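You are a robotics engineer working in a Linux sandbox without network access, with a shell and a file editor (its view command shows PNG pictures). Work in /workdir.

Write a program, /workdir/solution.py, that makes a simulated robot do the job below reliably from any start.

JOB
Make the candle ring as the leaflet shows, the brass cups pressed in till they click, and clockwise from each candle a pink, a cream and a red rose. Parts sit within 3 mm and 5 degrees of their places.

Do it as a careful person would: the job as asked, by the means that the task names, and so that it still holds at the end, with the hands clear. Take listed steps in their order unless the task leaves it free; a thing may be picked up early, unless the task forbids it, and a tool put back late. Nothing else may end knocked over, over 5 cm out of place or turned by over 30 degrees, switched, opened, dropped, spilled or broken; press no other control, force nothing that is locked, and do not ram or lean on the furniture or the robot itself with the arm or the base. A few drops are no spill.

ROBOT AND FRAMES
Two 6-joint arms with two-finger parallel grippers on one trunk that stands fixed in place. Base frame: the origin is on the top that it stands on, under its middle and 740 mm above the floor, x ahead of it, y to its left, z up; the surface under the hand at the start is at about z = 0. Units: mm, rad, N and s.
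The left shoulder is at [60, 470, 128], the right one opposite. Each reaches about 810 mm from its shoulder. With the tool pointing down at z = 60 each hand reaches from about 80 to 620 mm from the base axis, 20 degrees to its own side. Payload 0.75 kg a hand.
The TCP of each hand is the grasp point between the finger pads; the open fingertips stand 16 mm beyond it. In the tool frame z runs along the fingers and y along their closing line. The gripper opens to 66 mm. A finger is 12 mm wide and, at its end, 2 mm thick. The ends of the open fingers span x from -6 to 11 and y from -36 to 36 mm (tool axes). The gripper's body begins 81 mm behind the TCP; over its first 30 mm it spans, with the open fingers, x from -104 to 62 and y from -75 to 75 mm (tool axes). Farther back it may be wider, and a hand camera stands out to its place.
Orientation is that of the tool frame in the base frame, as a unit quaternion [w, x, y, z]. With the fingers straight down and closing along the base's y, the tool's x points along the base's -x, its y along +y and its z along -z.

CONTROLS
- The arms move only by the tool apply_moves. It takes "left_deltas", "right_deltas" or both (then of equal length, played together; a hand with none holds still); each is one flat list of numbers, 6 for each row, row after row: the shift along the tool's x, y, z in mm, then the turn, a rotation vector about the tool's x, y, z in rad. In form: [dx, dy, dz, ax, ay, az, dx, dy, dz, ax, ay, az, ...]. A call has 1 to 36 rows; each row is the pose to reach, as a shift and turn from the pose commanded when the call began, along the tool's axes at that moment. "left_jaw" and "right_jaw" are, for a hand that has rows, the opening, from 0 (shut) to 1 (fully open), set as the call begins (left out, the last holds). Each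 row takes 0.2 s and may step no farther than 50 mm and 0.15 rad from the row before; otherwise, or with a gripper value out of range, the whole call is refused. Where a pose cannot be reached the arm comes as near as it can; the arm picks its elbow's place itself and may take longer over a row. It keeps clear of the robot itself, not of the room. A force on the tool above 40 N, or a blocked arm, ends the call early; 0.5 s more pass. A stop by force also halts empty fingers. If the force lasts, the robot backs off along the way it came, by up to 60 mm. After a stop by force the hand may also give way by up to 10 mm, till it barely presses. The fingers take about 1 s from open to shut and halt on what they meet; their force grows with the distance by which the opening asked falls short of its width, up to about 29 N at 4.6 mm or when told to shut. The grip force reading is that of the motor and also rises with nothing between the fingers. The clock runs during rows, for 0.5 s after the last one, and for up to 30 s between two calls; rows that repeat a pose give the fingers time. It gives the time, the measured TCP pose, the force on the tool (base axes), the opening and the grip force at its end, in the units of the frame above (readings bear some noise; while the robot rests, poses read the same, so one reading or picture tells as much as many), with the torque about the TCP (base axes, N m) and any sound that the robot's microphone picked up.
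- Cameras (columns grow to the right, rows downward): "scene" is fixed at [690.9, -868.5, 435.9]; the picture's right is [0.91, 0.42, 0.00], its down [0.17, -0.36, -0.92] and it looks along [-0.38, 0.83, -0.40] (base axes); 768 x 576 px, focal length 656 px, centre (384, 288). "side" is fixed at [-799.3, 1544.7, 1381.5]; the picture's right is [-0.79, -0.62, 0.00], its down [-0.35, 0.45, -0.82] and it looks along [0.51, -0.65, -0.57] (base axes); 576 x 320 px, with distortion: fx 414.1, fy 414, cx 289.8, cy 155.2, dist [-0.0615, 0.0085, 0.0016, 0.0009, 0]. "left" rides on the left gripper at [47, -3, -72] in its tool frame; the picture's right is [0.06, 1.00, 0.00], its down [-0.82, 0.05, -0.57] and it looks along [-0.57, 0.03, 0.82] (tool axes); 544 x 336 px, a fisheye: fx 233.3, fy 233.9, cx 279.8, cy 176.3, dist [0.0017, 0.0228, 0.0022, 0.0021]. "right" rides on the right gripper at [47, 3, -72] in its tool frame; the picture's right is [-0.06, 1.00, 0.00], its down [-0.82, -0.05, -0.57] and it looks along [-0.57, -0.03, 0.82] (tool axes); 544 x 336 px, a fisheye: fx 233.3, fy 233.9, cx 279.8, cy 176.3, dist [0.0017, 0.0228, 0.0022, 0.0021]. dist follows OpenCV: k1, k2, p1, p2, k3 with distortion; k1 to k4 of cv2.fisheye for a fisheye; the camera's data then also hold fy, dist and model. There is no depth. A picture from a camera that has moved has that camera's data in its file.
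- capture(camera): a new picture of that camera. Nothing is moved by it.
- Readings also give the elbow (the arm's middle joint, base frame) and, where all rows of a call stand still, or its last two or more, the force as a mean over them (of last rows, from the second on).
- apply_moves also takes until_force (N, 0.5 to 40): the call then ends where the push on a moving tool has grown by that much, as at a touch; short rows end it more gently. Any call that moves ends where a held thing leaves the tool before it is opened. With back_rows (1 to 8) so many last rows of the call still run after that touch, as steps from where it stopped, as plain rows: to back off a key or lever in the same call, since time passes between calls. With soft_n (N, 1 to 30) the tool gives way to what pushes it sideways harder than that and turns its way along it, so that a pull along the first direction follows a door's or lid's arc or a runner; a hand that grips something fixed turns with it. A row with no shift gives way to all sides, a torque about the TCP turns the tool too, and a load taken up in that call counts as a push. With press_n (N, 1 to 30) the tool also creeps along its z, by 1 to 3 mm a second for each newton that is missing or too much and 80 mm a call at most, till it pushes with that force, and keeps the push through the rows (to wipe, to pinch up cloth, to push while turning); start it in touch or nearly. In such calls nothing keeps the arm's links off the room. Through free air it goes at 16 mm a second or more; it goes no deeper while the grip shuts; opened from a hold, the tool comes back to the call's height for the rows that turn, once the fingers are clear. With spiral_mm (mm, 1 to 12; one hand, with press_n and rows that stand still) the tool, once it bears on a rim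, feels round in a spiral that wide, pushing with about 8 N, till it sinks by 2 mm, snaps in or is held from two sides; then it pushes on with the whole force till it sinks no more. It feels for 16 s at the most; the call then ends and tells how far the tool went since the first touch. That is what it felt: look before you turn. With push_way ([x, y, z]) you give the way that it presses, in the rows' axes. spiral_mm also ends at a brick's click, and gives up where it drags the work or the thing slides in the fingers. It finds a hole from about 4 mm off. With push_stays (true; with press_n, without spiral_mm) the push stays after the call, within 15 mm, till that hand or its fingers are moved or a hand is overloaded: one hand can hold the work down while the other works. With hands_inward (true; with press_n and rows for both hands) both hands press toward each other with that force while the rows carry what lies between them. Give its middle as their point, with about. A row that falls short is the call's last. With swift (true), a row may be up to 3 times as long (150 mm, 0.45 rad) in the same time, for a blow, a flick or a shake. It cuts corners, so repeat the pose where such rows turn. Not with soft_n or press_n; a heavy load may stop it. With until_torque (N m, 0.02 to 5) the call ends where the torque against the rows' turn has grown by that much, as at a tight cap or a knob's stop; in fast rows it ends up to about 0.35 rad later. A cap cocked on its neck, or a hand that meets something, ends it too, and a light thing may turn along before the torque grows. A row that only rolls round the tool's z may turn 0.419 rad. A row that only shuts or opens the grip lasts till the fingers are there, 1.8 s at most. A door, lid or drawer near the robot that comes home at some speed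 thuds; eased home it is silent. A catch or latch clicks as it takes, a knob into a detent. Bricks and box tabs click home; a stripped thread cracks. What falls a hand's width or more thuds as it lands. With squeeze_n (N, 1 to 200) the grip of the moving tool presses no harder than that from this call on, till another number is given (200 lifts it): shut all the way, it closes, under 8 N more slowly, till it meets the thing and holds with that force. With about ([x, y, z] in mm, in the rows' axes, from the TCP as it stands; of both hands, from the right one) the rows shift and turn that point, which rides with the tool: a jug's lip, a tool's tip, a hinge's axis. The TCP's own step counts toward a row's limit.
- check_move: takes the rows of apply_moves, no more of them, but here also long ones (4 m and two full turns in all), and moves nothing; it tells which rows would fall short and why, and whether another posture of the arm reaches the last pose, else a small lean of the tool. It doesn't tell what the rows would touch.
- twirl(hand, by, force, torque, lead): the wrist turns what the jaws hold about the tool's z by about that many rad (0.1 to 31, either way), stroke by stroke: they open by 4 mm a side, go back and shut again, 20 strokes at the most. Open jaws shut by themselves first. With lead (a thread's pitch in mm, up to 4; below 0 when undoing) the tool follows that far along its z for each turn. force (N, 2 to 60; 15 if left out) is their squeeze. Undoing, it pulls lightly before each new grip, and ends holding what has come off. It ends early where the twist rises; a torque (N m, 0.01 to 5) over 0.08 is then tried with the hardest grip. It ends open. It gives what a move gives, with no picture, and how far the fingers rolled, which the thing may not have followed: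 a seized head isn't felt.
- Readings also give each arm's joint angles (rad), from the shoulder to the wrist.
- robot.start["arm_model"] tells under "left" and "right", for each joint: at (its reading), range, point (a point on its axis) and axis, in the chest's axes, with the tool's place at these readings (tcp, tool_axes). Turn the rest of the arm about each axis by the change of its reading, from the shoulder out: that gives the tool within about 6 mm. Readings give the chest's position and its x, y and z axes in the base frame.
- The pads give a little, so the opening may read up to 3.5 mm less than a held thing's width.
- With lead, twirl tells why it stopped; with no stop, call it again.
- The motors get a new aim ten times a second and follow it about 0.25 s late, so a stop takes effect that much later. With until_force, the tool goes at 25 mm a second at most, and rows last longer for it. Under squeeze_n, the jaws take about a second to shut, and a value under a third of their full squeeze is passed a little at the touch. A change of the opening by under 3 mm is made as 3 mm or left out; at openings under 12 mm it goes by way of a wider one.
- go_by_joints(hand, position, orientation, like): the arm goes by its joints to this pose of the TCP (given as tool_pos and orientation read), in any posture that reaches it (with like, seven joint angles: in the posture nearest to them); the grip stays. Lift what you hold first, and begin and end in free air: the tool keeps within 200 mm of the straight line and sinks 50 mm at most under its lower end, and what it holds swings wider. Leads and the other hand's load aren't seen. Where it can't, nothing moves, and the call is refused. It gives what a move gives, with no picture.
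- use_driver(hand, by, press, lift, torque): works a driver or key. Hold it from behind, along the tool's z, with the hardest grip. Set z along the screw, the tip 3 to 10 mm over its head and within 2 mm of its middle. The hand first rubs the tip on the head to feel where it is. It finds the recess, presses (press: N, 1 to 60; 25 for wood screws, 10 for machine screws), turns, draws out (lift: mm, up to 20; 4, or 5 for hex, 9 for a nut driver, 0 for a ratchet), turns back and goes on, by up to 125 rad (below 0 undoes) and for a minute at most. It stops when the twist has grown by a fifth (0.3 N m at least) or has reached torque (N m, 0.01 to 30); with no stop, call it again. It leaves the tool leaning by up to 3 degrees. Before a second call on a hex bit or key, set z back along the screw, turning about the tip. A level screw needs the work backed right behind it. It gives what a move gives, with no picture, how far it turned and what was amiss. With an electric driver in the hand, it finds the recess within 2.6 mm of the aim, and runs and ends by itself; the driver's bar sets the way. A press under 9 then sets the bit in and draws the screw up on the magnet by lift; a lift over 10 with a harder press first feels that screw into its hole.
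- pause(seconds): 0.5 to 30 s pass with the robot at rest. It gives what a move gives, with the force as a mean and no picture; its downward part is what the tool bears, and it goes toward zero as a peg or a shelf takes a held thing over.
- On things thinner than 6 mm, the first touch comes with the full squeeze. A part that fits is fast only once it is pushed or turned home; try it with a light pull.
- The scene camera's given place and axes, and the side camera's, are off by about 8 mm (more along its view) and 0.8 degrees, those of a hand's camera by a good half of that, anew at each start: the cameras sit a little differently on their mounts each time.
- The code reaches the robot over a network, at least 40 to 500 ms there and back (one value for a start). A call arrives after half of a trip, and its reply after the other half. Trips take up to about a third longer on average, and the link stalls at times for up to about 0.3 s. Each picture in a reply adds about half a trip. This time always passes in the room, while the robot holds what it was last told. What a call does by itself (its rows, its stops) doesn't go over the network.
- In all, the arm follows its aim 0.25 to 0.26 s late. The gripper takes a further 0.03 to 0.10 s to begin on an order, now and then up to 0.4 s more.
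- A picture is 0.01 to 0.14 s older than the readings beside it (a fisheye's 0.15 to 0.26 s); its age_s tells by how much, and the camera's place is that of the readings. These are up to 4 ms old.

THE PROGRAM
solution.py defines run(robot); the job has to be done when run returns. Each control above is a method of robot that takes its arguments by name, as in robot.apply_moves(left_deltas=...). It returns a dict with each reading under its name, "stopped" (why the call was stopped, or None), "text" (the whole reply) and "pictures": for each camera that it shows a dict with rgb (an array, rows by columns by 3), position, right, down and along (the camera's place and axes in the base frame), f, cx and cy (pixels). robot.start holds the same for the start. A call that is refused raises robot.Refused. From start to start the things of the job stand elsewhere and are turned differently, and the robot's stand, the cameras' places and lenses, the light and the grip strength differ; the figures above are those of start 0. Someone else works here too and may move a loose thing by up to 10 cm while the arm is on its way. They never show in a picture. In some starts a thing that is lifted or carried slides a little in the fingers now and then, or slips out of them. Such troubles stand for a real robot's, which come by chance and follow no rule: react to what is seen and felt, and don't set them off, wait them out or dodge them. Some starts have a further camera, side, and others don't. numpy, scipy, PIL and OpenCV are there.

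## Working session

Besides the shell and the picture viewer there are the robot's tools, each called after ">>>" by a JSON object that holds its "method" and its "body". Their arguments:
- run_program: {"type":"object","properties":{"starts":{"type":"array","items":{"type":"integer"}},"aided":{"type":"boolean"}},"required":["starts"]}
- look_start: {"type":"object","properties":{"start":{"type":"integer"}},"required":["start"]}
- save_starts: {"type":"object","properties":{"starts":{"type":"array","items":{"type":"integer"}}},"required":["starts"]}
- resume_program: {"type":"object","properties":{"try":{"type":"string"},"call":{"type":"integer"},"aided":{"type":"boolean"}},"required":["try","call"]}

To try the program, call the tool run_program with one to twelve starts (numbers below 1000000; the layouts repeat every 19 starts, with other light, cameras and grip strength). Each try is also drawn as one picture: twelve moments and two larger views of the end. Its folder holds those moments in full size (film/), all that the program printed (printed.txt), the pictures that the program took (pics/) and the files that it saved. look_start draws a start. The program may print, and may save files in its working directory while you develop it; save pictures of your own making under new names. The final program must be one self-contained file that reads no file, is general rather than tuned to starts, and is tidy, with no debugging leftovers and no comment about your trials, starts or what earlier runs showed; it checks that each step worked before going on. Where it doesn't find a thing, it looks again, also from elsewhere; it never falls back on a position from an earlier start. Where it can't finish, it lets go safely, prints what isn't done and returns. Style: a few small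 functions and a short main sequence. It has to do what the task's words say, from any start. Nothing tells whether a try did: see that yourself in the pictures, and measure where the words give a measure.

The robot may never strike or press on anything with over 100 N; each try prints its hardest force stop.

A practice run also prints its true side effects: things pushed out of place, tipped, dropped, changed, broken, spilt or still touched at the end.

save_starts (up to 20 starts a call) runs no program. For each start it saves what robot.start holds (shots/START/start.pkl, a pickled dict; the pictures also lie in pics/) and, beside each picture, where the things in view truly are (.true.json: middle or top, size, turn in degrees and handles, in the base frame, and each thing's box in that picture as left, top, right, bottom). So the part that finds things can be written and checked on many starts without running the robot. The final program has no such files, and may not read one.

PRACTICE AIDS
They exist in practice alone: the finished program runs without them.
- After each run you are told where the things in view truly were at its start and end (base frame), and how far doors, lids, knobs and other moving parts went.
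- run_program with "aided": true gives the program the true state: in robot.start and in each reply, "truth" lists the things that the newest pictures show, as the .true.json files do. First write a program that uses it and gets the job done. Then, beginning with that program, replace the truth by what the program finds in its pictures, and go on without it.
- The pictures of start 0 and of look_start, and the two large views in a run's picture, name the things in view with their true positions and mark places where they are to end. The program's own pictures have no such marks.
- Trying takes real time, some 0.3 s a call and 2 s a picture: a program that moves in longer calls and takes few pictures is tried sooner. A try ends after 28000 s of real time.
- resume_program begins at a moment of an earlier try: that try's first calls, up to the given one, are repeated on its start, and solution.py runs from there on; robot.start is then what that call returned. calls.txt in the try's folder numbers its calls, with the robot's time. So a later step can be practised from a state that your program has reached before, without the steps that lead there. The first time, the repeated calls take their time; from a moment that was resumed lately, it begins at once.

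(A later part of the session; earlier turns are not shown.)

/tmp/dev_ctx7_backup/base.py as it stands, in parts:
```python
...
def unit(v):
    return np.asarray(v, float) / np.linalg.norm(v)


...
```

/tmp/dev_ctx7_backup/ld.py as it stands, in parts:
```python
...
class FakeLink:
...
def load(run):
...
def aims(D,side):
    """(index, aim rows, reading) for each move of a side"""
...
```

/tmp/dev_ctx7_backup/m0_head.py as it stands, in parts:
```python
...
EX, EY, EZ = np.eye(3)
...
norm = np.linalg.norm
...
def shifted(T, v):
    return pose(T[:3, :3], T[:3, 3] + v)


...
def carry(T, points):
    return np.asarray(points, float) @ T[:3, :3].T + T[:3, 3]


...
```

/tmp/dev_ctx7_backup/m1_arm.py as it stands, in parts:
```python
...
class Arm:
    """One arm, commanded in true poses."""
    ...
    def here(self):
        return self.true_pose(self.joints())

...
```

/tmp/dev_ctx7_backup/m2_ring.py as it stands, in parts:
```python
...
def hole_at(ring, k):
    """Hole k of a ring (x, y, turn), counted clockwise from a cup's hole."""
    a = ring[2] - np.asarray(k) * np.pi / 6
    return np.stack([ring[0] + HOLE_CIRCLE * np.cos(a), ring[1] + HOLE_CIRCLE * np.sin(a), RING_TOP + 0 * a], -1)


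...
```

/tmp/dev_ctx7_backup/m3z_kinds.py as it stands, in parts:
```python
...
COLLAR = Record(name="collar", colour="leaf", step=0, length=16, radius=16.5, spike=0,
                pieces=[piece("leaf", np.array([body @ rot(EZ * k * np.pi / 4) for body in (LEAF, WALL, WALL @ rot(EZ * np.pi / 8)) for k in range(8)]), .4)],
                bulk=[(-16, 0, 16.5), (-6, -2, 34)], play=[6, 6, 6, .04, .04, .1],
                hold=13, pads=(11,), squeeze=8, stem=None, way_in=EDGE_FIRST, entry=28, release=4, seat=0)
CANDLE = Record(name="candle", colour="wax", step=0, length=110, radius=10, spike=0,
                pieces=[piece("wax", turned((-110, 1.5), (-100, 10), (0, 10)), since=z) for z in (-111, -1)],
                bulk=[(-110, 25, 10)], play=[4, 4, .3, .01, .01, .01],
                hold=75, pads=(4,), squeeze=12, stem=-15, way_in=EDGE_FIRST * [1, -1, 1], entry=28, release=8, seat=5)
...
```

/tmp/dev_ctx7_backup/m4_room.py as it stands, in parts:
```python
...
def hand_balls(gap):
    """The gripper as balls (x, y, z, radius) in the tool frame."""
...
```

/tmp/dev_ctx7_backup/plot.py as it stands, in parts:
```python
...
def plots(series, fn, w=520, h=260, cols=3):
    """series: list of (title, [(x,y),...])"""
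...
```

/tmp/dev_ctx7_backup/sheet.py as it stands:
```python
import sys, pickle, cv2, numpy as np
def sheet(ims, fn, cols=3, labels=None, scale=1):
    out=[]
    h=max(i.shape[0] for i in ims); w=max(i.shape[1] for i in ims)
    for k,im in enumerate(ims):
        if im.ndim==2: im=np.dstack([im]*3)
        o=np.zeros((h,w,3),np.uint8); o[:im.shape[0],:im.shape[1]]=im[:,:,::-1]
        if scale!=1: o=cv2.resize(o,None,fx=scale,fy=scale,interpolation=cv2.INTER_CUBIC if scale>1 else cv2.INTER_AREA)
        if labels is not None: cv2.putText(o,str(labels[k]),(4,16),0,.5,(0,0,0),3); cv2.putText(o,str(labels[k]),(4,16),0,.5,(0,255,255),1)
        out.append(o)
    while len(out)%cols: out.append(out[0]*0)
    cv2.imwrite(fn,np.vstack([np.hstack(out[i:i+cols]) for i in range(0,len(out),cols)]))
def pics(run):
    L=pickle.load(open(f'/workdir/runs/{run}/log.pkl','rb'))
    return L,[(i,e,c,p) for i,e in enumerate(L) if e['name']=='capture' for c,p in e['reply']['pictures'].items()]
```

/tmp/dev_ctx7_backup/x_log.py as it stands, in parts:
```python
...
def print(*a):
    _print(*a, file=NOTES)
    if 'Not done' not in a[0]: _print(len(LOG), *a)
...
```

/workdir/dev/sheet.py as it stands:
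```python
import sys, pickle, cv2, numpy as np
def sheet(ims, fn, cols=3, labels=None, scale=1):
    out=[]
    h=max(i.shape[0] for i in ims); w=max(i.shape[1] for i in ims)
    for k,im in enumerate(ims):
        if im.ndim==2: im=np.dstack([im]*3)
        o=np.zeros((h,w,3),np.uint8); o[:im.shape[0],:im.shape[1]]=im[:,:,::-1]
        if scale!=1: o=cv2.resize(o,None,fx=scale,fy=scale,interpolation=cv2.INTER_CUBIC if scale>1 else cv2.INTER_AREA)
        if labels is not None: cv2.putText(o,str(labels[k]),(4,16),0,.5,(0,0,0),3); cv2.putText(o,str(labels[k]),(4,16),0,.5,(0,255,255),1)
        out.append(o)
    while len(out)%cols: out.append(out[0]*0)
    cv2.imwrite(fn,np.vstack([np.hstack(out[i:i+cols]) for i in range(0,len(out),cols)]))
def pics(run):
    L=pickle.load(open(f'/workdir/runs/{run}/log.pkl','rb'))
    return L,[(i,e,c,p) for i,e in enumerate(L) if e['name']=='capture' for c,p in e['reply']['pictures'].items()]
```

```bash
cd /workdir/dev; cat > q13.py <<'E'
from ld import *
B,FREE=pickle.load(open('bound.pkl','rb'))
def bpose(b):
    side,trunk,A,T,s,_=b; return shifted(T,unit((A-T)[:3,3])*s)
Bs=[b for b in B if b[1]]; S=np.array([bpose(b) for b in Bs]); R,P=S[:,:3,:3],S[:,:3,3]
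H=hand_balls(66); X=np.einsum('nij,kj->nki',R,H[:,:3])+P[:,None]
def f(x):
    r,lo,hi,m=x
    a=np.hypot(X[...,0],X[...,1])-r; u=np.maximum(X[...,2]-hi,lo-X[...,2])
    return (np.where((a>0)&(u>0),np.hypot(a,u),np.maximum(a,u))-H[:,3]).min(1)-m
for x0 in ([20,0,60,20],[20,100,150,20],[5,0,20,40],[5,0,130,40]):
    r=least_squares(f,x0,loss='soft_l1',f_scale=2,bounds=([0,-100,-50,-10],[100,200,400,100])); print(r.x,abs(r.fun).mean(),np.percentile(r.fun,[0,1,10,50,90,99,100]))
e=f([0,0,100,45]); rad=np.hypot(P[:,0],P[:,1]); az=np.arctan2(P[:,1],P[:,0]); lean=np.einsum('ni,ni->n',R[:,:2,2],P[:,:2])/rad
plots([('r v z',[(P[:,2],rad,0)]),('r v az',[(az,rad,0)]),('r v lean',[(lean,rad,0)]),('e v az',[(az,e,0)])],'/workdir/v/a.png',w=600,h=350,cols=2)
E
OMP_NUM_THREADS=1 python q13.py
```

```text
[ 0.   -2.07 54.97 48.34] 7.555798835419502 [-20.82 -18.33  -9.65   0.05  16.59  42.35  67.86]
[ 0.    1.33 54.97 48.34] 7.555822032399908 [-20.82 -18.33  -9.65   0.05  16.58  42.35  67.85]
[  0.   -96.    54.97  48.34] 7.555801357912983 [-20.82 -18.33  -9.65   0.05  16.59  42.35  67.86]
[ 0.    1.42 54.97 48.34] 7.555821918077391 [-20.82 -18.33  -9.65   0.05  16.58  42.35  67.85]
```

View /workdir/v/a.png

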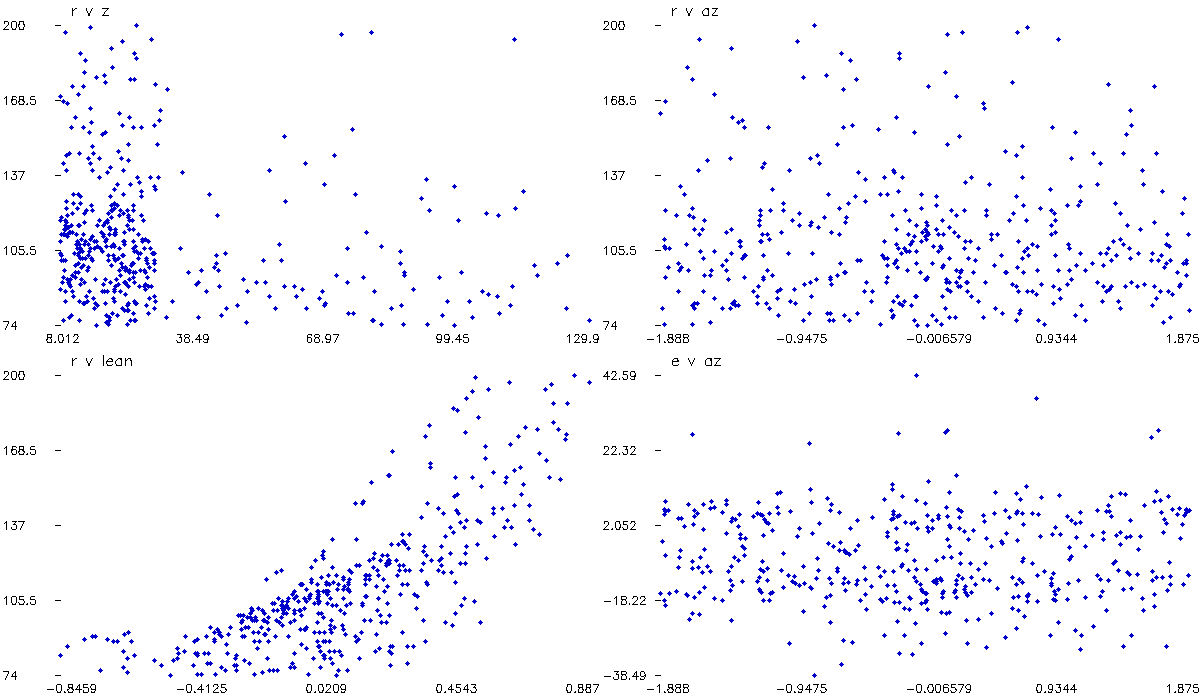

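```bash
cd /workdir/dev; cat > q14.py <<'E'
from ld import *
import re
for s in (2,3,4,5,9,10,11,16,17,18):
    run='021_start%d'%s; D=pickle.load(open(f'/workdir/runs/{run}/log.pkl','rb')); L=D['log']
    lines=[l for l in open(f'/workdir/runs/{run}/printed.txt') if l.split() and l.split()[0].isdigit()]
    for k,l in enumerate(lines):
        n=int(l.split()[0])
        if ' measure' in l and L[n-1]['tag'].startswith('collar'):
            lags=[]
            for m in lines[k+1:k+6]:
                if 'lag' in m: lags.append(np.array(re.search(r'\[(.*)\]',m)[1].split(),float))
                elif 'settle' not in m and 'SOUND' not in m: break
            e=L[n-3]; side=e['args']['camera']; hole=int(e['tag'].split()[1])
            tr={}
            for x in (L[n-3],L[n-1]):
                for t in x['reply']['truth']: tr[t['name'],*t['centre']]=t
            held=[t for t in tr.values() if 'collar' in t['name'] and t['centre'][2]>80]; ring=[t for t in tr.values() if 'ring' in t['name']]
            v=[np.array(g.split(),float) for g in re.findall(r'\[([-\d.\s]*)\]',l)]
            print(s,n,side[0],hole,'agree',v[0],'chg',v[1],'slant',l.split()[-1],'| tilt',held and held[0].get('tilt'),held and held[0]['centre'],'lags',*[x.round(1) for x in lags])
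print(held, ring, {t['name'] for t in tr.values()})
E
python q14.py
```

```text
2 353 r 0 agree [0.69 0.59] chg [ 0.2  -0.2  -0.97  0.02  0.02  0.  ] slant 0.60 | tilt 0 [485.0, 1.0, 128.0] lags [-0.2  0.4  0.7] [ 0.1  0.7 -0.8]
2 397 r 4 agree [0.56 0.51] chg [ 0.72  0.32 -0.29 -0.06  0.03  0.02] slant 0.60 | tilt 2 [343.0, -82.0, 127.0] lags [0.5 1.6 2.2] [0.5 1.1 2.2]
2 438 r 8 agree [0.71 0.63] chg [ 0.41  0.13  5.13  0.03 -0.01 -0.07] slant 0.60 | tilt 3 [342.0, 83.0, 121.0] lags [0.4 0.6 0.6] [-0.1  0.7 -0.4]
3 350 r 0 agree [0.74 0.73] chg [-1.23 -0.42 -0.87  0.   -0.02  0.02] slant 0.60 | tilt 1 [409.0, -52.0, 127.0] lags [-0.  -0.1 -0.1] [-0.6  1.2  0. ]
3 392 r 4 agree [0.72 0.41] chg [-1.39 -0.38  0.03 -0.02 -0.01 -0.02] slant 0.60 | tilt 0 [266.0, -130.0, 127.0] lags [ 0.3 -0.2  0. ] [-0.7  0.6  0.6]
3 439 r 8 agree [0.69 0.52] chg [-1.18  1.01 -0.2  -0.01 -0.   -0.01] slant 0.45 | tilt 0 [270.0, 35.0, 128.0] lags [1.9 1.8 9. ]
3 453 r 8 agree [0.78 0.46] chg [ 0.95  1.46 -1.14 -0.1   0.02 -0.04] slant 0.45 | tilt 4 [270.0, 33.0, 128.0] lags [-0.1  0.   1.3] [ 0.  -0.   0.6]
4 493 r 0 agree [0.62 0.29] chg [-0.59  0.75  0.54 -0.04 -0.04 -0.01] slant 0.60 | tilt 1 [449.0, -5.0, 126.0] lags [-0.4 -0.5 -1.4] [-0.3  0.8 -1.3]
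4 533 r 4 agree [0.72 0.35] chg [-1.88 -0.84 -2.    0.01 -0.04 -0.07] slant 0.60 | tilt 1 [306.0, -86.0, 127.0] lags [0.6 0.4 5.6]
4 546 r 4 agree [0.55 0.55] chg [-2.14 -1.82 -0.08  0.16 -0.36 -0.04] slant 0.64 | tilt 21 [307.0, -84.0, 126.0] lags
4 580 l 4 agree [0.43 0.45] chg [ 0.46 -1.4   0.11 -0.05 -0.   -0.01] slant 0.60 | tilt 1 [308.0, -89.0, 128.0] lags [ 0.3 -0.6  1.6] [ 0.9 -0.4  4.1]
4 618 r 8 agree [0.7  0.65] chg [ 0.37 -1.02 -1.5   0.03 -0.03 -0.03] slant 0.60 | tilt 1 [307.0, 79.0, 128.0] lags [0.5 0.4 0.5] [ 0.2 -0.9 -0.9]
5 352 r 0 agree [0.67 0.64] chg [ 0.71 -1.01 -0.66  0.01  0.    0.02] slant 0.60 | tilt 0 [466.0, -28.0, 128.0] lags [0.2 0.1 0.4] [0.1 0.4 1.4]
5 401 r 4 agree [0.7  0.43] chg [-1.53  0.76 -0.19 -0.01 -0.03 -0.02] slant 0.60 | tilt 1 [324.0, -114.0, 127.0] lags [0.1 0.6 0.1] [-0.2 -0.1  0.4]
5 442 r 8 agree [0.78 0.67] chg [ 0.71 -1.03 -1.58  0.02 -0.    0.02] slant 0.59 | tilt 1 [320.0, 51.0, 129.0] lags [-0.1  2.8  8.9]
5 457 r 8 agree [0.52 0.57] chg [-1.83 -0.82  0.07  0.19 -0.14 -0.06] slant 0.61 | tilt 14 [321.0, 49.0, 127.0] lags [ 0.6 -0.4 -1.3] [-0.6 -0.3 -0.8]
9 362 r 0 agree [0.7  0.69] chg [-0.69 -1.59 -1.23 -0.01 -0.02  0.02] slant 0.61 | tilt 0 [452.0, -3.0, 127.0] lags [ 0.3  0.4 -1.2] [0.2 0.5 1.4]
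9 407 r 4 agree [0.67 0.65] chg [ 2.17  0.8  -0.49 -0.01  0.01  0.  ] slant 0.61 | tilt 0 [307.0, -85.0, 125.0] lags [-0.1 -0.2 -0.9] [ 0.  -0.2  0.2]
9 455 r 8 agree [0.74 0.72] chg [-0.61 -0.7  -1.6   0.01 -0.01  0.  ] slant 0.60 | tilt 1 [310.0, 79.0, 128.0] lags [ 1.8  2.5 10.7]
9 469 r 8 agree [0.69 0.72] chg [ 0.14  2.1  -0.17 -0.17 -0.06  0.02] slant 0.60 | tilt 9 [310.0, 78.0, 125.0] lags [ 2.   2.4 11.8]
9 481 r 8 agree [0.58 0.71] chg [-0.64  0.33 -0.04 -0.06 -0.02  0.01] slant 0.77 | tilt 2 [310.0, 80.0, 128.0] lags [ 0.4  2.1 10. ]
9 492 r 8 agree [0.53 0.55] chg [-0.13  0.77  0.09 -0.09 -0.02 -0.03] slant 0.84 | tilt 5 [312.0, 78.0, 126.0] lags [-0.1  1.   2.4] [-0.8 -0.6 -2.4]
10 427 r 0 agree [0.75 0.71] chg [ 0.11 -0.17 -0.19  0.01 -0.01  0.  ] slant 0.60 | tilt 0 [413.0, -51.0, 128.0] lags [ 0.6 -0.2 -0.2] [ 0.6 -0.3  0.1]
10 470 r 4 agree [0.72 0.41] chg [-0.08 -0.27 -0.9  -0.03 -0.01 -0.  ] slant 0.59 | tilt 1 [262.0, -114.0, 126.0] lags [ 0.2 -0.2 -0.7] [ 0.2  0.1 -0.7]
10 515 r 8 agree [0.49 0.76] chg [-2.05 -7.7  -0.68  0.54 -0.13  0.02] slant 0.45 | tilt 32 [282.0, 48.0, 126.0] lags
10 550 l 8 agree [0.6  0.48] chg [-1.14 -2.27  0.41 -0.03 -0.01 -0.03] slant 0.61 | tilt 1 [284.0, 51.0, 127.0] lags [ 1.7 -3.1  8.9]
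10 561 l 8 agree [0.49 0.51] chg [-1.19  0.35 -1.09 -0.06 -0.02 -0.05] slant 0.64 | tilt 4 [280.0, 50.0, 129.0] lags [ 1.8 -5.5 10.2]
10 575 l 8 agree [0.65 0.59] chg [ 0.59  1.99 -0.62 -0.03 -0.09  0.03] slant 0.70 | tilt 4 [282.0, 47.0, 128.0] lags [-0.4 -1.6  9.9]
10 593 l 8 agree [0.76 0.66] chg [ 0.09 -0.06 -0.17  0.01  0.03  0.02] slant 0.78 | tilt 1 [282.0, 47.0, 126.0] lags [1.4 1.  1. ] [0.8 0.3 0.3]
11 530 r 0 agree [0.69 0.34] chg [ 1.64 -0.18 -0.11  0.01  0.07 -0.01] slant 0.60 | tilt 1 [448.0, -55.0, 126.0] lags [-0.  -0.1 -0.9] [0.2 0.5 0.1]
11 573 r 4 agree [0.68 0.32] chg [-1.28 -0.47 -0.77  0.01 -0.02 -0.04] slant 0.60 | tilt 0 [307.0, -138.0, 128.0] lags [ 3.5  2.9 10. ]
11 588 r 4 agree [0.7  0.44] chg [-1.68  0.6  -0.85 -0.02 -0.16 -0.03] slant 0.62 | tilt 7 [307.0, -136.0, 126.0] lags [ 1.4  2.4 10.3]
11 602 r 4 agree [0.57 0.64] chg [ 0.39  0.84  0.78  0.03 -0.13  0.02] slant 0.77 | tilt 6 [308.0, -135.0, 125.0] lags [ 1.6  0.3 -0.9] [1.6 0.2 0. ]
11 644 r 8 agree [0.84 0.66] chg [ 0.56  0.2   0.55 -0.02  0.04 -0.  ] slant 0.60 | tilt 1 [309.0, 27.0, 127.0] lags [2.7 1.1 9.1]
11 655 r 8 agree [0.67 0.4 ] chg [ 2.3   0.19 -1.66 -0.03  0.12  0.03] slant 0.63 | tilt 4 [309.0, 27.0, 129.0] lags [0.5 1.4 3.2] [ 1.6  3.1 13.1]
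11 673 r 8 agree [0.49 0.42] chg [ 3.27 -1.73 -1.77  0.13  0.27  0.04] slant 0.75 | tilt 14 [307.0, 26.0, 128.0] lags
11 708 l 8 agree [0.33 0.54] chg [ 0.79 -0.23  0.32 -0.02  0.07 -0.02] slant 0.59 | tilt 0 [308.0, 28.0, 126.0] lags [-0.5 -0.6 -0.8] [ 0.1 -0.7 -0.6]
16 401 r 0 agree [0.71 0.57] chg [-0.94 -0.54 -0.39  0.04 -0.03  0.01] slant 0.60 | tilt 1 [399.0, -56.0, 126.0] lags [ 0.9  2.2 11. ]
16 417 r 0 agree [0.58 0.71] chg [-0.7   0.06  3.75  0.01 -0.2   0.04] slant 0.63 | tilt 10 [401.0, -53.0, 122.0] lags [ 0.   0.4 -1.1] [0.2 0.9 0.5]
16 464 r 4 agree [0.72 0.29] chg [-0.27 -0.65 -0.01  0.01 -0.03 -0.02] slant 0.60 | tilt 1 [256.0, -136.0, 127.0] lags [0.6 0.2 0.8] [-0.1 -0.  -0.1]
16 517 r 8 agree [0.32 0.32] chg [ -3.84 -12.65  -2.51   0.53  -0.2   -0.06] slant 0.61 | tilt 50 [256.0, 25.0, 124.0] lags
16 525 r 8 agree [0.38 0.24] chg [-0.8  -9.54 -2.19  0.4  -0.11 -0.03] slant 0.61 | tilt 50 [257.0, 28.0, 124.0] lags
16 533 r 8 agree [0.37 0.3 ] chg [-0.89 -9.08 -2.24  0.38 -0.1  -0.01] slant 0.61 | tilt 50 [259.0, 26.0, 122.0] lags
16 541 r 8 agree [0.38 0.31] chg [-0.65 -8.77 -2.16  0.38 -0.09 -0.01] slant 0.61 | tilt 51 [257.0, 25.0, 122.0] lags
16 550 r 8 agree [0.4  0.29] chg [ -3.47 -15.02  -4.22   0.54  -0.24  -0.04] slant 0.61 | tilt 51 [260.0, 26.0, 124.0] lags
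16 558 r 8 agree [0.38 0.29] chg [ -3.53 -12.92  -1.99   0.51  -0.31   0.04] slant 0.61 | tilt 50 [257.0, 25.0, 123.0] lags
16 566 r 8 agree [0.35 0.38] chg [ -2.97 -10.8    0.46   0.55  -0.32  -0.04] slant 0.61 | tilt 51 [258.0, 26.0, 123.0] lags
17 428 r 0 agree [0.68 0.7 ] chg [-0.21  1.08 -0.19  0.   -0.03  0.  ] slant 0.60 | tilt 0 [401.0, -54.0, 127.0] lags [-0.  -0.4 -0. ] [-0.8  0.  -0.6]
17 541 r 4 agree [0.74 0.24] chg [ 0.78 -1.97 -0.62  0.04  0.03 -0.03] slant 0.60 | tilt 1 [258.0, -135.0, 127.0] lags [1.9 3.2 7.9]
17 556 r 4 agree [0.66 0.64] chg [-1.31 -1.4  -0.99  0.2  -0.01  0.03] slant 0.62 | tilt 9 [261.0, -135.0, 127.0] lags [0.9 2.1 4.2] [ 2.7  6.3 15.1]
17 574 r 4 agree [0.52 0.66] chg [ 0.46 -2.65 -1.23  0.21 -0.08  0.04] slant 0.82 | tilt 18 [260.0, -132.0, 127.0] lags
17 677 l 4 agree [0.65 0.51] chg [-0.16  0.35 -1.64 -0.05  0.02  0.01] slant 0.46 | tilt 1 [260.0, -131.0, 134.0] lags [-0.1 -0.8  1.4] [-0.2 -0.2 -0.8]
18 746 l 0 agree [0.59 0.33] chg [-0.51 -2.43 -3.29  0.03 -0.08  0.02] slant 0.60 | tilt 1 [449.0, 95.0, 131.0] lags [ 1.6 -3.   9.4]
18 763 l 0 agree [0.59 0.54] chg [ 0.3  -1.07 -0.16  0.13 -0.01  0.  ] slant 0.65 | tilt 8 [450.0, 95.0, 128.0] lags [ 1.3 -0.2  0.8] [ 1.9 -0.3  1.4]
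18 808 r 4 agree [0.7  0.71] chg [0.73 1.12 1.16 0.   0.01 0.01] slant 0.59 | tilt 1 [310.0, 15.0, 127.0] lags [ 0.6  0.  -0.3] [-0.4  0.1  0.1]
18 1009 l 8 agree [0.52 0.37] chg [ 0.49  1.61  0.42  0.06 -0.02 -0.05] slant 0.60 | tilt 1 [311.0, 179.0, 126.0] lags [1.2 0.6 0.3] [1.4 1.1 1. ]
[{'name': 'leaf collar', 'centre': [311.0, 179.0, 126.0], 'size': [69.0, 69.0, 16.0], 'yaw': -90.0, 'tilt': 1, 'foot_top_z': [118.0, 135.0]}, {'name': 'leaf collar', 'centre': [311.0, 179.0, 127.0], 'size': [69.0, 69.0, 16.0], 'yaw': -90.0, 'tilt': 1, 'foot_top_z': [118.0, 135.0]}] [{'name': 'moss ring', 'centre': [356.0, 96.0, 18.0], 'size': [240.0, 240.0, 36.0], 'yaw': -90.0, 'tilt': 0, 'foot_top_z': [0.0, 36.0]}] {'rose head', 'moss ring', 'candle', 'leaf collar'}
```

```bash
cd /workdir/dev; cat > q15.py <<'E'
from ld import *
import re
kindname=sys.argv[1]; K={'collar':COLLAR,'candle':CANDLE}[kindname]
for s in (2,3,4,5,9,10,11,16,17,18):
    run='021_start%d'%s; D=pickle.load(open(f'/workdir/runs/{run}/log.pkl','rb')); L=D['log']
    lines=[l for l in open(f'/workdir/runs/{run}/printed.txt') if l.split() and l.split()[0].isdigit()]
    for k,l in enumerate(lines):
        n=int(l.split()[0])
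        if ' lag' in l and L[n-1]['tag'].startswith(kindname) and 'lag' not in lines[k-1]:
            lag=np.array(re.search(r'\[(.*)\]',l)[1].split(),float)
            caps=[i for i in range(n-1,n-30,-1) if L[i]['name']=='capture'][:2]; e=L[caps[1]]; side=e['args']['camera']
            nxt=[x for x in L[n:] if x['name']=='capture' and x['args']['camera']==side and x['held']]
            a=Arm.__new__(Arm); a.side=side; a.error=e['error']; a.link=FakeLink(L[caps[1]-1]['reply']); Th=a.here(); H=e['held'][1]
            a.link.last=L[n-2]['reply']; T1=a.here()
            tr=L[caps[0]]['reply']['truth']+e['reply']['truth']
            held=[t for t in tr if kindname in t['name'] and t['centre'][2]>105]; ring=[t for t in tr if 'ring' in t['name']][0]
            c=np.mean([t['centre'] for t in held],0); rg=np.r_[ring['centre'][:2],np.radians(ring['yaw']+90)]
            P=hole_at(rg,np.array([0,4,8])); p=P[norm(P-c,axis=1).argmin()]
            mid=carry(H,[0,0,-K.length/2]); base=c+(carry(T1,H[:3,3])-carry(Th,mid))
            across=unit(Th[:3,1]*[1,1,0]); up=(T1@H)[:3,2]-(Th@H)[:3,2]; across*=-np.sign(up@across); fw=np.cross(across,EZ)
            off=base-p-EZ*28
            print(s,n,side[0],e['tag'],'d %.1f e %.1f h %.1f'%(off@across,off@fw,off[2]),'tilt',held[0]['tilt'],'lag d %.1f e %.1f z %.1f'%(lag@across,lag@fw,lag[2]),'JAM'*int(lag[2]>5))
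E
python q15.py collar; python q15.py candle
```

```text
2 360 r collar 0 d 2.3 e -0.3 h 6.7 tilt 0 lag d -0.5 e -0.1 z 0.7 
2 403 r collar 4 d 4.2 e -0.0 h 6.1 tilt 2 lag d -0.7 e -1.5 z 2.2 
2 443 r collar 8 d 3.1 e 0.6 h 5.9 tilt 3 lag d 0.2 e -0.7 z 0.6 
3 355 r collar 0 d 2.0 e -0.4 h 6.2 tilt 1 lag d 0.1 e 0.1 z -0.1 
3 399 r collar 4 d 2.9 e -0.8 h 5.9 tilt 0 lag d 0.3 e -0.1 z 0.0 
3 444 r collar 8 d 2.8 e 0.2 h 6.0 tilt 0 lag d 0.1 e -2.6 z 9.0 JAM
3 457 r collar 8 d 2.4 e 0.1 h 5.0 tilt 4 lag d -0.1 e 0.1 z 1.3 
4 498 r collar 0 d 4.0 e -0.8 h 6.7 tilt 1 lag d 0.1 e 0.6 z -1.4 
4 537 r collar 4 d 1.1 e -2.8 h 5.2 tilt 1 lag d 0.1 e -0.7 z 5.6 JAM
4 585 l collar 4 d 2.1 e 0.8 h 6.3 tilt 1 lag d -0.1 e -0.6 z 1.6 
4 622 r collar 8 d 1.7 e -2.1 h 5.6 tilt 1 lag d 0.4 e -0.5 z 0.5 
5 358 r collar 0 d 3.5 e -1.2 h 5.6 tilt 0 lag d -0.0 e -0.2 z 0.4 
5 403 r collar 4 d 2.0 e -1.3 h 6.4 tilt 1 lag d -0.4 e -0.5 z 0.1 
5 448 r collar 8 d 3.4 e -2.0 h 5.6 tilt 1 lag d -0.8 e -2.7 z 8.9 JAM
5 462 r collar 8 d 3.5 e -2.4 h 7.3 tilt 14 lag d 0.6 e 0.4 z -1.3 
9 366 r collar 0 d 1.8 e -0.5 h 5.8 tilt 0 lag d -0.2 e -0.4 z -1.2 
9 415 r collar 4 d 1.6 e -2.1 h 4.8 tilt 0 lag d 0.1 e 0.2 z -0.9 
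9 460 r collar 8 d 2.7 e -1.5 h 4.9 tilt 1 lag d 1.1 e -2.9 z 10.7 JAM
9 472 r collar 8 d 3.4 e -2.3 h 6.0 tilt 9 lag d 2.1 e -2.3 z 11.8 JAM
9 483 r collar 8 d 3.1 e -1.1 h 5.2 tilt 2 lag d -0.1 e -2.2 z 10.0 JAM
9 500 r collar 8 d 4.5 e -0.9 h 6.2 tilt 5 lag d -0.4 e -1.0 z 2.4 
10 429 r collar 0 d 2.6 e -0.9 h 5.5 tilt 0 lag d 0.5 e -0.5 z -0.2 
10 475 r collar 4 d 1.8 e -0.8 h 5.6 tilt 1 lag d 0.3 e -0.0 z -0.7 
10 552 l collar 8 d 2.7 e -0.5 h 6.2 tilt 1 lag d 0.0 e -3.6 z 8.9 JAM
10 566 l collar 8 d 4.2 e -0.9 h 6.4 tilt 4 lag d 1.0 e -5.7 z 10.2 JAM
10 584 l collar 8 d 2.0 e -2.6 h -0.6 tilt 4 lag d 0.7 e -1.5 z 9.9 JAM
10 597 l collar 8 d 3.1 e -0.4 h 6.6 tilt 1 lag d -1.1 e 1.4 z 1.0 
11 538 r collar 0 d 3.0 e -1.1 h 5.8 tilt 1 lag d 0.1 e 0.1 z -0.9 
11 579 r collar 4 d 2.3 e -1.4 h 6.6 tilt 0 lag d 1.5 e -4.3 z 9.9 JAM
11 593 r collar 4 d 2.5 e -3.2 h 5.8 tilt 7 lag d 1.4 e -2.4 z 10.3 JAM
11 604 r collar 4 d 1.1 e -2.6 h 6.5 tilt 6 lag d 1.6 e -0.3 z -0.9 
11 646 r collar 8 d 2.9 e -0.3 h 5.9 tilt 1 lag d 2.3 e -1.8 z 9.1 JAM
11 663 r collar 8 d 3.2 e -2.2 h 6.5 tilt 4 lag d -0.5 e -1.3 z 3.2 
11 712 l collar 8 d 1.5 e 1.0 h 5.9 tilt 0 lag d 0.6 e -0.4 z -0.8 
16 408 r collar 0 d 2.3 e -0.4 h 5.8 tilt 1 lag d 0.2 e -2.4 z 11.0 JAM
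16 421 r collar 0 d 3.7 e -0.2 h 5.1 tilt 10 lag d -0.3 e -0.2 z -1.1 
16 469 r collar 4 d 2.0 e 0.2 h 6.4 tilt 1 lag d 0.5 e -0.3 z 0.8 
17 430 r collar 0 d 3.8 e -1.3 h 5.4 tilt 1 lag d 0.3 e 0.2 z -0.1 
17 547 r collar 4 d 3.6 e -3.0 h 6.0 tilt 1 lag d -0.9 e -3.6 z 7.9 JAM
17 563 r collar 4 d 1.5 e -2.3 h 6.0 tilt 9 lag d -0.2 e -2.3 z 4.2 
17 681 l collar 4 d 0.1 e -0.8 h 5.6 tilt 1 lag d -0.1 e -0.8 z 1.4 
18 754 l collar 0 d 3.1 e -2.6 h 7.5 tilt 1 lag d 1.0 e -3.3 z 9.4 JAM
18 769 l collar 0 d 4.2 e -2.0 h 5.7 tilt 8 lag d -1.2 e -0.5 z 0.8 
18 816 r collar 4 d 4.0 e 0.4 h 6.1 tilt 1 lag d 0.6 e -0.2 z -0.3 
18 1017 l collar 8 d 3.1 e -1.2 h 6.8 tilt 1 lag d -1.3 e -0.1 z 0.3 
2 1377 r candle 0 d -0.5 e -2.0 h -0.3 tilt 2 lag d 0.4 e 0.4 z -0.1 
2 1412 r candle 4 d -2.3 e 0.9 h 5.6 tilt 1 lag d 0.3 e -1.1 z 0.9 
2 1453 r candle 8 d -2.8 e 1.8 h 5.9 tilt 0 lag d 1.0 e 0.5 z -1.7 
4 1331 r candle 0 d -1.8 e 1.3 h 5.8 tilt 1 lag d 1.0 e 0.4 z -2.0 
4 1367 r candle 4 d -3.4 e -1.5 h 5.8 tilt 0 lag d 0.2 e 1.4 z -1.1 
4 1404 r candle 8 d -2.4 e -2.5 h 5.1 tilt 0 lag d 1.1 e 0.1 z -0.3 
5 1425 r candle 0 d -1.8 e -1.3 h 4.3 tilt 1 lag d -0.3 e 1.3 z -2.8 
5 1462 r candle 4 d -2.5 e -2.1 h 4.2 tilt 0 lag d 0.6 e -0.2 z -1.3 
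5 1499 r candle 8 d -2.0 e -3.3 h 4.3 tilt 0 lag d 0.1 e 0.4 z -0.9 
10 1843 r candle 0 d -4.0 e -1.1 h 5.3 tilt 1 lag d 0.5 e 1.0 z -0.4 
10 1885 r candle 4 d -2.1 e -0.1 h 4.9 tilt 1 lag d -0.4 e 1.8 z -0.2 
10 1923 r candle 8 d -3.5 e -0.8 h 4.7 tilt 1 lag d -0.2 e 2.4 z -0.9 
```

```bash
cd /workdir/dev; for s in 18 11 16; do python pr.py 021_start$s | cut -c1-330; done; grep "loose\| pick" ../runs/021_start18/printed.txt | cut -c1-260 | head -14
```

```text
126 survey: 18 loose
126 cup 0: pick r(399,-362,13) r8 s0.0 g0
  !! Trouble: the fingers missed a cup
261 survey: 18 loose
261 cup 0: pick r(376,-271,22) r9 s0.2
  !! Trouble: a cup is not where it was
392 survey: 17 loose
392 cup 0: pick r(472,-324,12) r9 s0.8 g26 M0.6/3 T1 Hl7 Hr26 M0.5/1 M0.5/0J0.5/0 L2 L5 P8 P13 ♪ P18 P23
455 cup 4: pick l(568,-18,13) r1 s0.6 ~ g25 M0.6/4 T1 Hr7 Hl26 M0.6/2 M0.5/0J0.5/0 L3 L7 P8 P13 P18 ♪ P23 P28
533 cup 8:
  !! Trouble: no cup is in sight and reach
659 survey: 16 loose
659 cup 8: pick r(381,-285,12) r9 s0.8 g26 M0.6/1 T4 Hl7 Hr26 M0.6/1 M0.5/1J0.5/0 L3 L7 P8 P13 ♪ P18 P23
722 collar 0: pick l(250,-203,8) r9 s0.4 g34 T-6 M0.3/4 L9 M0.5/1 L1 L1 O2? O0
780 collar 4: pick r(175,-318,8) r9 s0.7 g34 M0.7/2 L-0 L0 O1? O1
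827 collar 8: pick l(268,-79,8) r8 s0.7 g34 T-35
  !! Trouble: no free way for the left arm T-1 DOWN(115,75)
975 survey: 13 loose
975 collar 8: C4 pick l(115,74,8) r9 s0.7 g34 M0.4/2 L0 L1 O1? O2
1028 red rose 3: pick l(478,439,22) r9 s0.7 g35 M0.6/1 T11 Hr4 Hl42 M0.6/1 M0.5/1J0.5/0 L-2 L-1 O2 O4
1095 red rose 7: pick l(488,190,21) r9 s0.7 g35 M0.6/4 T7 Hr4 Hl41 M0.5/5 M0.6/2J0.5/0 L-2 L-0 O3 O4
1165 red rose 11: pick l(374,240,23) r-4 s0.4 ~ g36 M0.7/3 T12 Hr4 Hl42 M0.5/2 M0.5/2J0.5/1 L-0 L-1 O3 O4
1237 cream rose 2: pick l(110,245,19) r9 s0.7 g35 M0.5/1 Hr4 Hl42 M0.5/2 M0.6/2J0.6/2 L-0 L-0 O1 O4
1304 cream rose 6: pick l(269,579,20) r9 s0.6 g36 M0.5/1 Hr4 Hl42 M0.5/1 M0.7/3J0.5/3 ~ L1 L-0 O2 O4
1377 cream rose 10: pick l(386,528,19) r9 s0.5 g36 M0.5/1 Hr4 Hl42 M0.5/2 M0.6/3J0.5/3 L0 L1 O2 O4
1444 pink rose 1: C140 pick r(188,-35,22) r9 s0.3
  !! Trouble: a pink rose is not where it was
1726 survey: 6 loose
1726 pink rose 1: C212 pick l(291,445,48) r9 s0.7 g36 M0.6/2 Hr4 Hl41 M0.5/1 M0.6/2J0.5/1 L2 L2 O1 O2
2012 pink rose 5: C41 pick r(188,-35,22) r9 s0.3 g35 M0.5/2 Hl4 Hr42 M0.5/4 M0.8/2J0.6/1 L1 L0 O2 O2
2128 pink rose 9: C187 pick l(47,327,20) r-2 s0.6 C12 ~ g35 M0.6/1 Hr3 Hl41 M0.5/3 M0.7/2J0.5/2 L-1 L0 O1 O3
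2401 candle 0: pick r(502,-102,61) r9 s0.2
  !! Trouble: a candle is not where it was
2536 survey: 3 loose
2536 candle 0: pick r(500,-170,61) r9 s0.2
  !! Trouble: a candle is not where it was
2545 end t=3458 15 [358.4   96.32  -0.01]

126 survey: 18 loose
126 cup 0: C7 pick r(273,-545,14) r9 s0.8 g26 M0.6/1 Hl7 Hr26 M0.5/1 M0.5/5J0.1/0 M0.5/5 M0.5/0J0.5/0 L1 L5 P8 P13 ♪ P18 P23
217 cup 4: pick l(145,-85,13) r8 s0.0
  !! Trouble: a cup is not where it was
355 survey: 17 loose
355 cup 4: C5 pick r(592,-277,12) r9 s0.8 g26 M0.5/2 T7 Hl6 Hr26 M0.5/1 M0.5/0J0.5/0 L2 L3 P8 P13 P18 ♪ P23 P28
427 cup 8: C7 pick l(186,-26,12) r9 s0.8 g26 M0.6/1 Hr7 Hl26 M0.6/2 M0.5/0J0.5/0 L2 L5 P8 ♪ P13 P18
506 collar 0: pick r(421,-532,8) r9 s0.7 g33 M0.3/2 L-1 L0 O1 O1
549 collar 4: C1 pick r(169,-166,8) r9 s0.7 g34 M0.3/2 L10 M0.4/2 L10 M0.6/1 L-1 L0 O4 O2
615 collar 8: pick r(147,-328,8) r9 s0.7 g33 M0.7/1 L9 M0.4/3 ~ L3 L13 M0.4/4 DOWN(166,0)
680 collar 8: pick l(166,0,10) r9 s0.6 g34 M0.3/1 L-1 L-1 O2? O1
723 red rose 3: C5 pick l(381,379,22) r9 s0.8 g36 M0.6/5 Hr4 Hl42 M0.6/4 Hr4 Hl42 M0.6/2
  !! Trouble: there is no place for a red rose
  !! Trouble: there is no place for a red rose
  !! Trouble: there is no place for a red rose
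  !! Trouble: there is no place for a red rose
  !! Trouble: there is no place for a red rose
  !! Trouble: there is no place for a red rose
  !! Trouble: there is no place for a red rose
  !! Trouble: there is no place for a red rose
  !! Trouble: there is no place for a red rose
800 end t=1405 6 [355.56 -47.36   0.02]

126 survey: 18 loose
126 cup 0: pick r(219,-217,13) r8 s0.8 g26 M0.5/1 Hl7 Hr26 M0.5/1 M0.5/0J0.5/0 L2 L6 P8 P13 P18 ♪ P23 P28
195 cup 4: pick r(564,-221,12) r9 s0.8 g26 M0.5/1 T3 Hl7 Hr26 M0.5/1 M0.5/0J0.5/0 L2 L4 P8 P13 ♪ P18 P23
261 cup 8: pick r(442,-263,14) r5 s0.8 g26 M0.1/4 M0.1/6 M0.2/4 Hl7 Hr26 M0.5/1 M0.5/1J0.5/0 L3 L5 P8 P13 ♪ P18 P23
341 collar 0: C36 pick r(222,-315,8) r9 s0.7 g33 M0.6/1 L11 M0.6/4 L-1 L0 O1? O1
432 collar 4: C1 pick r(89,-106,8) r9 s0.7 g33 M0.3/1 L1 L-0 O1 O1?
480 collar 8: pick r(85,-327,9) r9 s0.3 C1 g33 M0.3/13 M0.2/10 M0.3/9 M0.3/9 M0.3/16 M0.3/14 M0.3/11
  !! Trouble: there is no place for a collar
  !! Trouble: there is no place for a collar
  !! Trouble: there is no place for a collar
  !! Trouble: there is no place for a collar
  !! Trouble: there is no place for a collar
  !! Trouble: there is no place for a collar
  !! Trouble: there is no place for a collar
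  !! Trouble: there is no place for a collar
  !! Trouble: there is no place for a collar
  !! Trouble: there is no place for a collar
576 end t=920 5 [308.61 -54.15  -0.01]
126 loose collar [268. -80.   8.] 1.54; pink rose [291. 444.  47.] 1.50; red rose [489. 190.  21.] 1.45; collar [ 250. -203.    7.] 1.44; pink rose [189. -35.  22.] 1.42; red rose [478. 438.  22.] 1.38; collar [ 176. -319.    7.] 1.31; pink rose [ 47. 327.  20
132   pick right [ 398.63 -362.03   13.12] room 8.1 gap 44 shown [0.78 0.  ] change [-2.77 -1.38  0.03  0.   -0.01  0.01]
261 loose collar [268. -79.   8.] 1.51; pink rose [291. 445.  47.] 1.51; red rose [489. 191.  21.] 1.42; pink rose [188. -35.  22.] 1.41; collar [ 251. -203.    7.] 1.40; red rose [483. 435.  24.] 1.34; collar [ 176. -319.    8.] 1.33; cup [569. -19.  12.] 1.2
267   pick right [ 376.17 -270.76   21.75] room 9.0 gap 44 shown [0.19 0.19] change [-1.46 -0.62  0.49  0.03 -0.06  0.  ]
392 loose collar [268. -79.   7.] 1.52; pink rose [291. 444.  47.] 1.51; collar [ 250. -203.    8.] 1.43; pink rose [188. -35.  22.] 1.42; red rose [479. 439.  21.] 1.40; red rose [489. 191.  22.] 1.38; pink rose [ 49. 327.  22.] 1.27; red rose [373. 240.  23.
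398   pick right [ 471.94 -323.53   12.25] room 9.0 gap 44 shown [0.84 0.8 ] change [3.36 0.27 0.65 0.02 0.01 0.04]
462   pick left [568.45 -18.15  12.64] room 1.4 gap 33 shown [0.84 0.62] change [ 1.28  0.19 -0.2   0.02  0.02 -0.02]
659 loose collar [268. -79.   8.] 1.52; pink rose [292. 445.  47.] 1.50; pink rose [188. -35.  22.] 1.44; red rose [488. 190.  21.] 1.44; red rose [479. 439.  21.] 1.41; collar [ 250. -203.    8.] 1.41; red rose [374. 240.  23.] 1.30; pink rose [ 47. 328.  20.
665   pick right [ 380.79 -284.65   12.46] room 9.0 gap 44 shown [0.8  0.81] change [-0.62 -0.03 -0.89 -0.   -0.1   0.02]
730   pick left [ 250.42 -202.72    7.82] room 9.0 gap 51 shown [0.68 0.37] change [-0.59  2.37  2.91 -0.02 -0.   -0.01]
790   pick right [ 175.47 -318.17    7.69] room 9.0 gap 51 shown [0.73 0.76] change [ 0.28  0.36 -1.   -0.02 -0.   -0.01]
834   pick left [267.66 -79.15   7.82] room 8.4 gap 51 shown [0.71 0.71] change [-0.2   0.11 -0.2   0.01  0.01 -0.01]
975 loose pink rose [292. 445.  48.] 1.50; red rose [488. 190.  21.] 1.46; collar [115.  74.   8.] 1.46; pink rose [188. -35.  22.] 1.41; red rose [478. 439.  22.] 1.37; red rose [374. 240.  23.] 1.30; pink rose [ 47. 328.  20.] 1.26; cream rose [110. 245.  19
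993   pick left [114.85  74.11   7.51] room 9.0 gap 51 shown [0.77 0.66] change [ 0.62  0.1  -0.21  0.    0.02 -0.  ]
```

```bash
cd /workdir/dev; awk '$1>=723 && $1<=800' ../runs/021_start11/printed.txt | grep -v "check\|ring " | cut -c1-220 | head -14; echo; awk '$1>=480 && $1<=517' ../runs/021_start16/printed.txt | grep -v "ring " | cut -c1-220; echo;  awk '$1>=485 && $1<=516' ../runs/021_start10/printed.txt | grep -v "ring \|check" | cut -c1-220; echo; awk '$1>=827 && $1<=870' ../runs/021_start18/printed.txt | cut -c1-220
cat > q16.py <<'E'
from ld import *
ims=[]
for run,lo,hi in (('021_start16',480,518),('021_start10',485,516)):
    D=load(run); vs=[v for k,v in D['V'].items() if lo<=k<hi]
    ims.append(np.hstack([v.rgb[...,::-1] for v in (vs[0],vs[1],vs[-2])]))
    for i,rows,r in aims(D,'right'):
        if lo<=i<hi: print(i,len(rows),rows[-1][:3,3],r[:3,3],r[:3,2],D['log'][i]['reply']['right_finger_gap'],D['log'][i]['reply']['right_ft_force'])
cv2.imwrite('/workdir/v/a.png',np.vstack(ims))
E
python q16.py
```

```text
723     offset [0.41 0.46] [ 0.29  0.32 -1.22] [-0.01 -0.06]
723 == red rose 3 t=1242 cpu=57 wall=1054 [355.56 -47.36   0.02]
723   ease [-inf -inf   0.  -2.] [-3.  -1.5  0.  -2. ]
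736   pick left [380.76 379.41  21.94] room 9.0 gap 59 shown [0.84 0.8 ] change [-0.32  0.3   1.55 -0.01  0.    0.01]
739     at [-0.74 -0.14  0.27 -0.   -0.   -0.  ] room 9.0 gap 59
741     gap 35.9
749     measure [0.56 0.71] change [-0.35  2.52 -4.4   0.07  0.04 -0.01] held [20.77  2.56  4.5 ] 1.57
754     hand_over right 3.9
759     regrip [0.34] [ 1.35 -2.76  1.4  -0.05 -0.03  0.  ]
762     hand_over left 42.3
770     measure [0.56 0.85] change [ 1.69  1.68  2.78  0.   -0.   -0.  ] held [19.8   1.4  24.18] 0.60
775     hand_over right 3.9
780     regrip [0.44] [ 0.52 -1.78  0.43 -0.01 -0.01 -0.  ]
783     hand_over left 41.9

480     offset [0.41 0.35] [-0.    0.77 -0.77] [-0.01 -0.02]
480 == collar 8 t=754 cpu=37 wall=702 [308.26 -54.24  -0.01]
480   ease [-3.  -1.5  0.  -2. ] [-3.  -1.5  0.  -2. ]
493   pick right [  84.88 -326.52    8.58] room 9.0 gap 51 shown [0.61 0.35] change [-0.51 -0.24  2.5  -0.02 -0.   -0.01]
494    check [  86.21 -322.25   23.81] right hand would fall short: row 7 (row 7: the arm would meet the robot's body; short by 78.0 mm and 0.0 rad; another po
504     at [-1.26  0.49 -1.63 -0.   -0.01  0.  ] room 7.7 gap 51
506     gap 32.9
517     measure [0.32 0.32] change [ -3.84 -12.65  -2.51   0.53  -0.2   -0.06] held [20.13  0.58 13.93] 0.61

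486     offset [0.43 0.43] [ 0.31  0.63 -0.19] [ 0.   -0.02]
486 == collar 8 t=899 cpu=34 wall=774 [316.98 -34.91  -0.13]
486   ease [-3.  -1.5  0.  -2. ] [-3.  -1.5  0.  -2. ]
498   pick right [ 150.15 -345.74    8.28] room 9.0 gap 51 shown [0.66 0.71] change [ 0.21 -0.11  0.02 -0.    0.01 -0.01]
502     at [ 0.48  1.22 -0.25 -0.    0.    0.  ] room 9.0 gap 51
504     gap 33.0
515     measure [0.49 0.76] change [-2.05 -7.7  -0.68  0.54 -0.13  0.02] held [14.48 -0.12 18.93] 0.45

827    ring 1 2345345678a [0.3  0.15 0.12] miss [0.1 0.  1.3 0.2 1.1 0.3 0.1 0.  0.1 0.5 0.2]
827     offset [0.46 0.46] [-0.64 -0.19  0.07] [0.01 0.  ]
827 == collar 8 t=1428 cpu=79 wall=1095 [358.32  97.04  -0.  ]
827   ease [-3.  -1.5  0.  -2. ] [-inf -inf -inf  -2.]
834   pick left [267.66 -79.15   7.82] room 8.4 gap 51 shown [0.71 0.71] change [-0.2   0.11 -0.2   0.01  0.01 -0.01]
837     at [-0.85  0.17  0.64  0.   -0.   -0.  ] room 9.0 gap 51
839     gap 33.8
844    ring 1 01789ab [ 0.1  -0.34 -0.05] miss [1.4 0.4 0.1 0.6 0.1 0.1 0.1]
844    travel left [ 7.51 20.97] 299 -35.03220741129425
844    travel right [ 9.52 91.94] 47 -1.0410446259509438
851   put down [114.73  74.55   9.07]
486 25 [  92.71 -320.44  118.65] [  92.7 -321.7  117.1] [ 0.11  0.04 -0.99] 65.9 [-0.1, 0.4, -0.5]
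489 36 [  73.31 -268.57  150.28] [  73.3 -271.6  146.1] [ 0.18 -0.03 -0.98] 51.7 [0.5, -4.8, -3.4]
490 30 [  67.51 -287.86   82.48] [  68.3 -287.7   81.8] [ 0.31 -0.5  -0.81] 51.7 [0.6, -0.1, -0.3]
494 4 [  68.6  -285.68   79.45] [  68.8 -286.4   77. ] [ 0.3  -0.53 -0.8 ] 51.7 [0.6, -1.5, -1.5]
495 6 [  79.31 -306.24   46.69] [  78.7 -306.2   45.6] [ 0.29 -0.52 -0.8 ] 51.7 [0.8, 0.0, -0.1]
496 3 [  79.28 -306.25   46.94] [  78.6 -307.1   44.3] [ 0.29 -0.53 -0.79] 51.7 [0.6, -0.5, -1.9]
497 3 [  79.27 -306.24   46.98] [  78.6 -307.4   44.6] [ 0.29 -0.53 -0.8 ] 51.7 [0.9, 0.5, -2.0]
498 3 [  79.27 -306.13   46.95] [  78.9 -308.1   44.6] [ 0.29 -0.54 -0.79] 51.7 [-0.4, -0.9, -0.7]
499 5 [  85.97 -319.12   26.23] [  86.2 -319.8   25.6] [ 0.29 -0.53 -0.79] 51.7 [-1.7, 3.2, 7.4]
500 3 [  86.13 -319.09   26.15] [  86.3 -319.9   25.6] [ 0.29 -0.53 -0.8 ] 51.7 [-0.1, 1.5, 7.0]
501 3 [  85.97 -319.13   26.29] [  86.2 -319.9   25.6] [ 0.3  -0.53 -0.8 ] 51.7 [-0.6, 2.8, 8.1]
502 3 [  86.12 -319.09   26.2 ] [  86.3 -319.9   25.5] [ 0.3  -0.53 -0.8 ] 51.7 [-0.5, 3.2, 8.2]
503 3 [  85.9  -318.97   26.47] [  86.7 -322.    25.9] [ 0.3  -0.54 -0.79] 51.7 [-0.3, -0.3, 5.2]
504 1 [  85.9  -318.97   26.47] [  86.1 -321.7   25.8] [ 0.3  -0.54 -0.79] 32.9 [0.7, -3.5, 2.2]
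505 1 [  85.9  -318.97   26.47] [  86.  -321.6   25.8] [ 0.3  -0.54 -0.79] 32.9 [-0.9, -2.9, 0.5]
506 7 [  86.19 -319.7    61.23] [  86.2 -321.9   59.4] [ 0.3  -0.53 -0.79] 32.9 [-0.8, 0.8, -1.5]
507 5 [  83.16 -340.19  110.82] [  84.6 -341.4  108.5] [ 0.3  -0.52 -0.8 ] 33.1 [2.2, 4.9, -1.3]
511 36 [256.16 -21.14 258.02] [254.  -24.1 248.8] [ 0.27  0.67 -0.69] 32.9 [-3.3, -7.6, -2.6]
512 7 [258.21  24.57 156.87] [257.1  21.3 142.9] [ 0.15  0.54 -0.83] 32.9 [-1.2, -1.9, -0.7]
491 36 [ 155.89 -342.38  118.61] [ 154.3 -345.1  114.7] [ 0.07  0.02 -1.  ] 66.0 [-3.9, -3.1, -1.8]
494 36 [ 152.68 -323.33  108.98] [ 152.  -326.7  105.2] [ 0.02 -0.29 -0.96] 50.8 [-1.2, -4.1, -2.5]
495 29 [ 148.61 -307.21   81.91] [ 148.9 -309.8   79.1] [-0.   -0.57 -0.82] 50.8 [-0.1, -1.1, -0.2]
499 4 [ 150.71 -316.58   86.61] [ 151.4 -318.6   82.9] [-0.04 -0.45 -0.89] 50.8 [1.6, 1.2, -0.9]
500 6 [ 150.76 -333.82   50.33] [ 149.5 -335.4   47.6] [-0.03 -0.44 -0.9 ] 50.8 [-0.3, 1.4, 1.0]
501 5 [ 150.86 -344.66   27.67] [ 150.7 -346.9   25.3] [-0.03 -0.44 -0.9 ] 50.8 [0.1, 1.0, 0.6]
502 1 [ 150.86 -344.66   27.67] [ 150.9 -347.    25.3] [-0.03 -0.44 -0.9 ] 33.0 [-1.8, 0.2, 1.8]
503 1 [ 150.86 -344.66   27.67] [ 150.9 -346.9   25.3] [-0.03 -0.44 -0.9 ] 33.0 [-0.9, 0.3, 0.3]
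504 7 [ 150.26 -344.77   62.7 ] [ 149.9 -347.6   59.1] [-0.03 -0.44 -0.9 ] 33.0 [-0.3, -2.3, -1.9]
505 5 [ 137.63 -361.1   112.52] [ 138.3 -361.3  109.3] [-0.03 -0.44 -0.9 ] 33.0 [0.8, 4.1, -3.0]
509 36 [285.53  48.49 149.18] [282.9  44.9 141.3] [ 0.1   0.41 -0.91] 33.0 [-4.0, -9.2, -1.4]
510 2 [283.69  46.2  157.5 ] [283.3  45.5 140.8] [ 0.1   0.41 -0.91] 33.0 [3.7, 8.0, 2.6]
```

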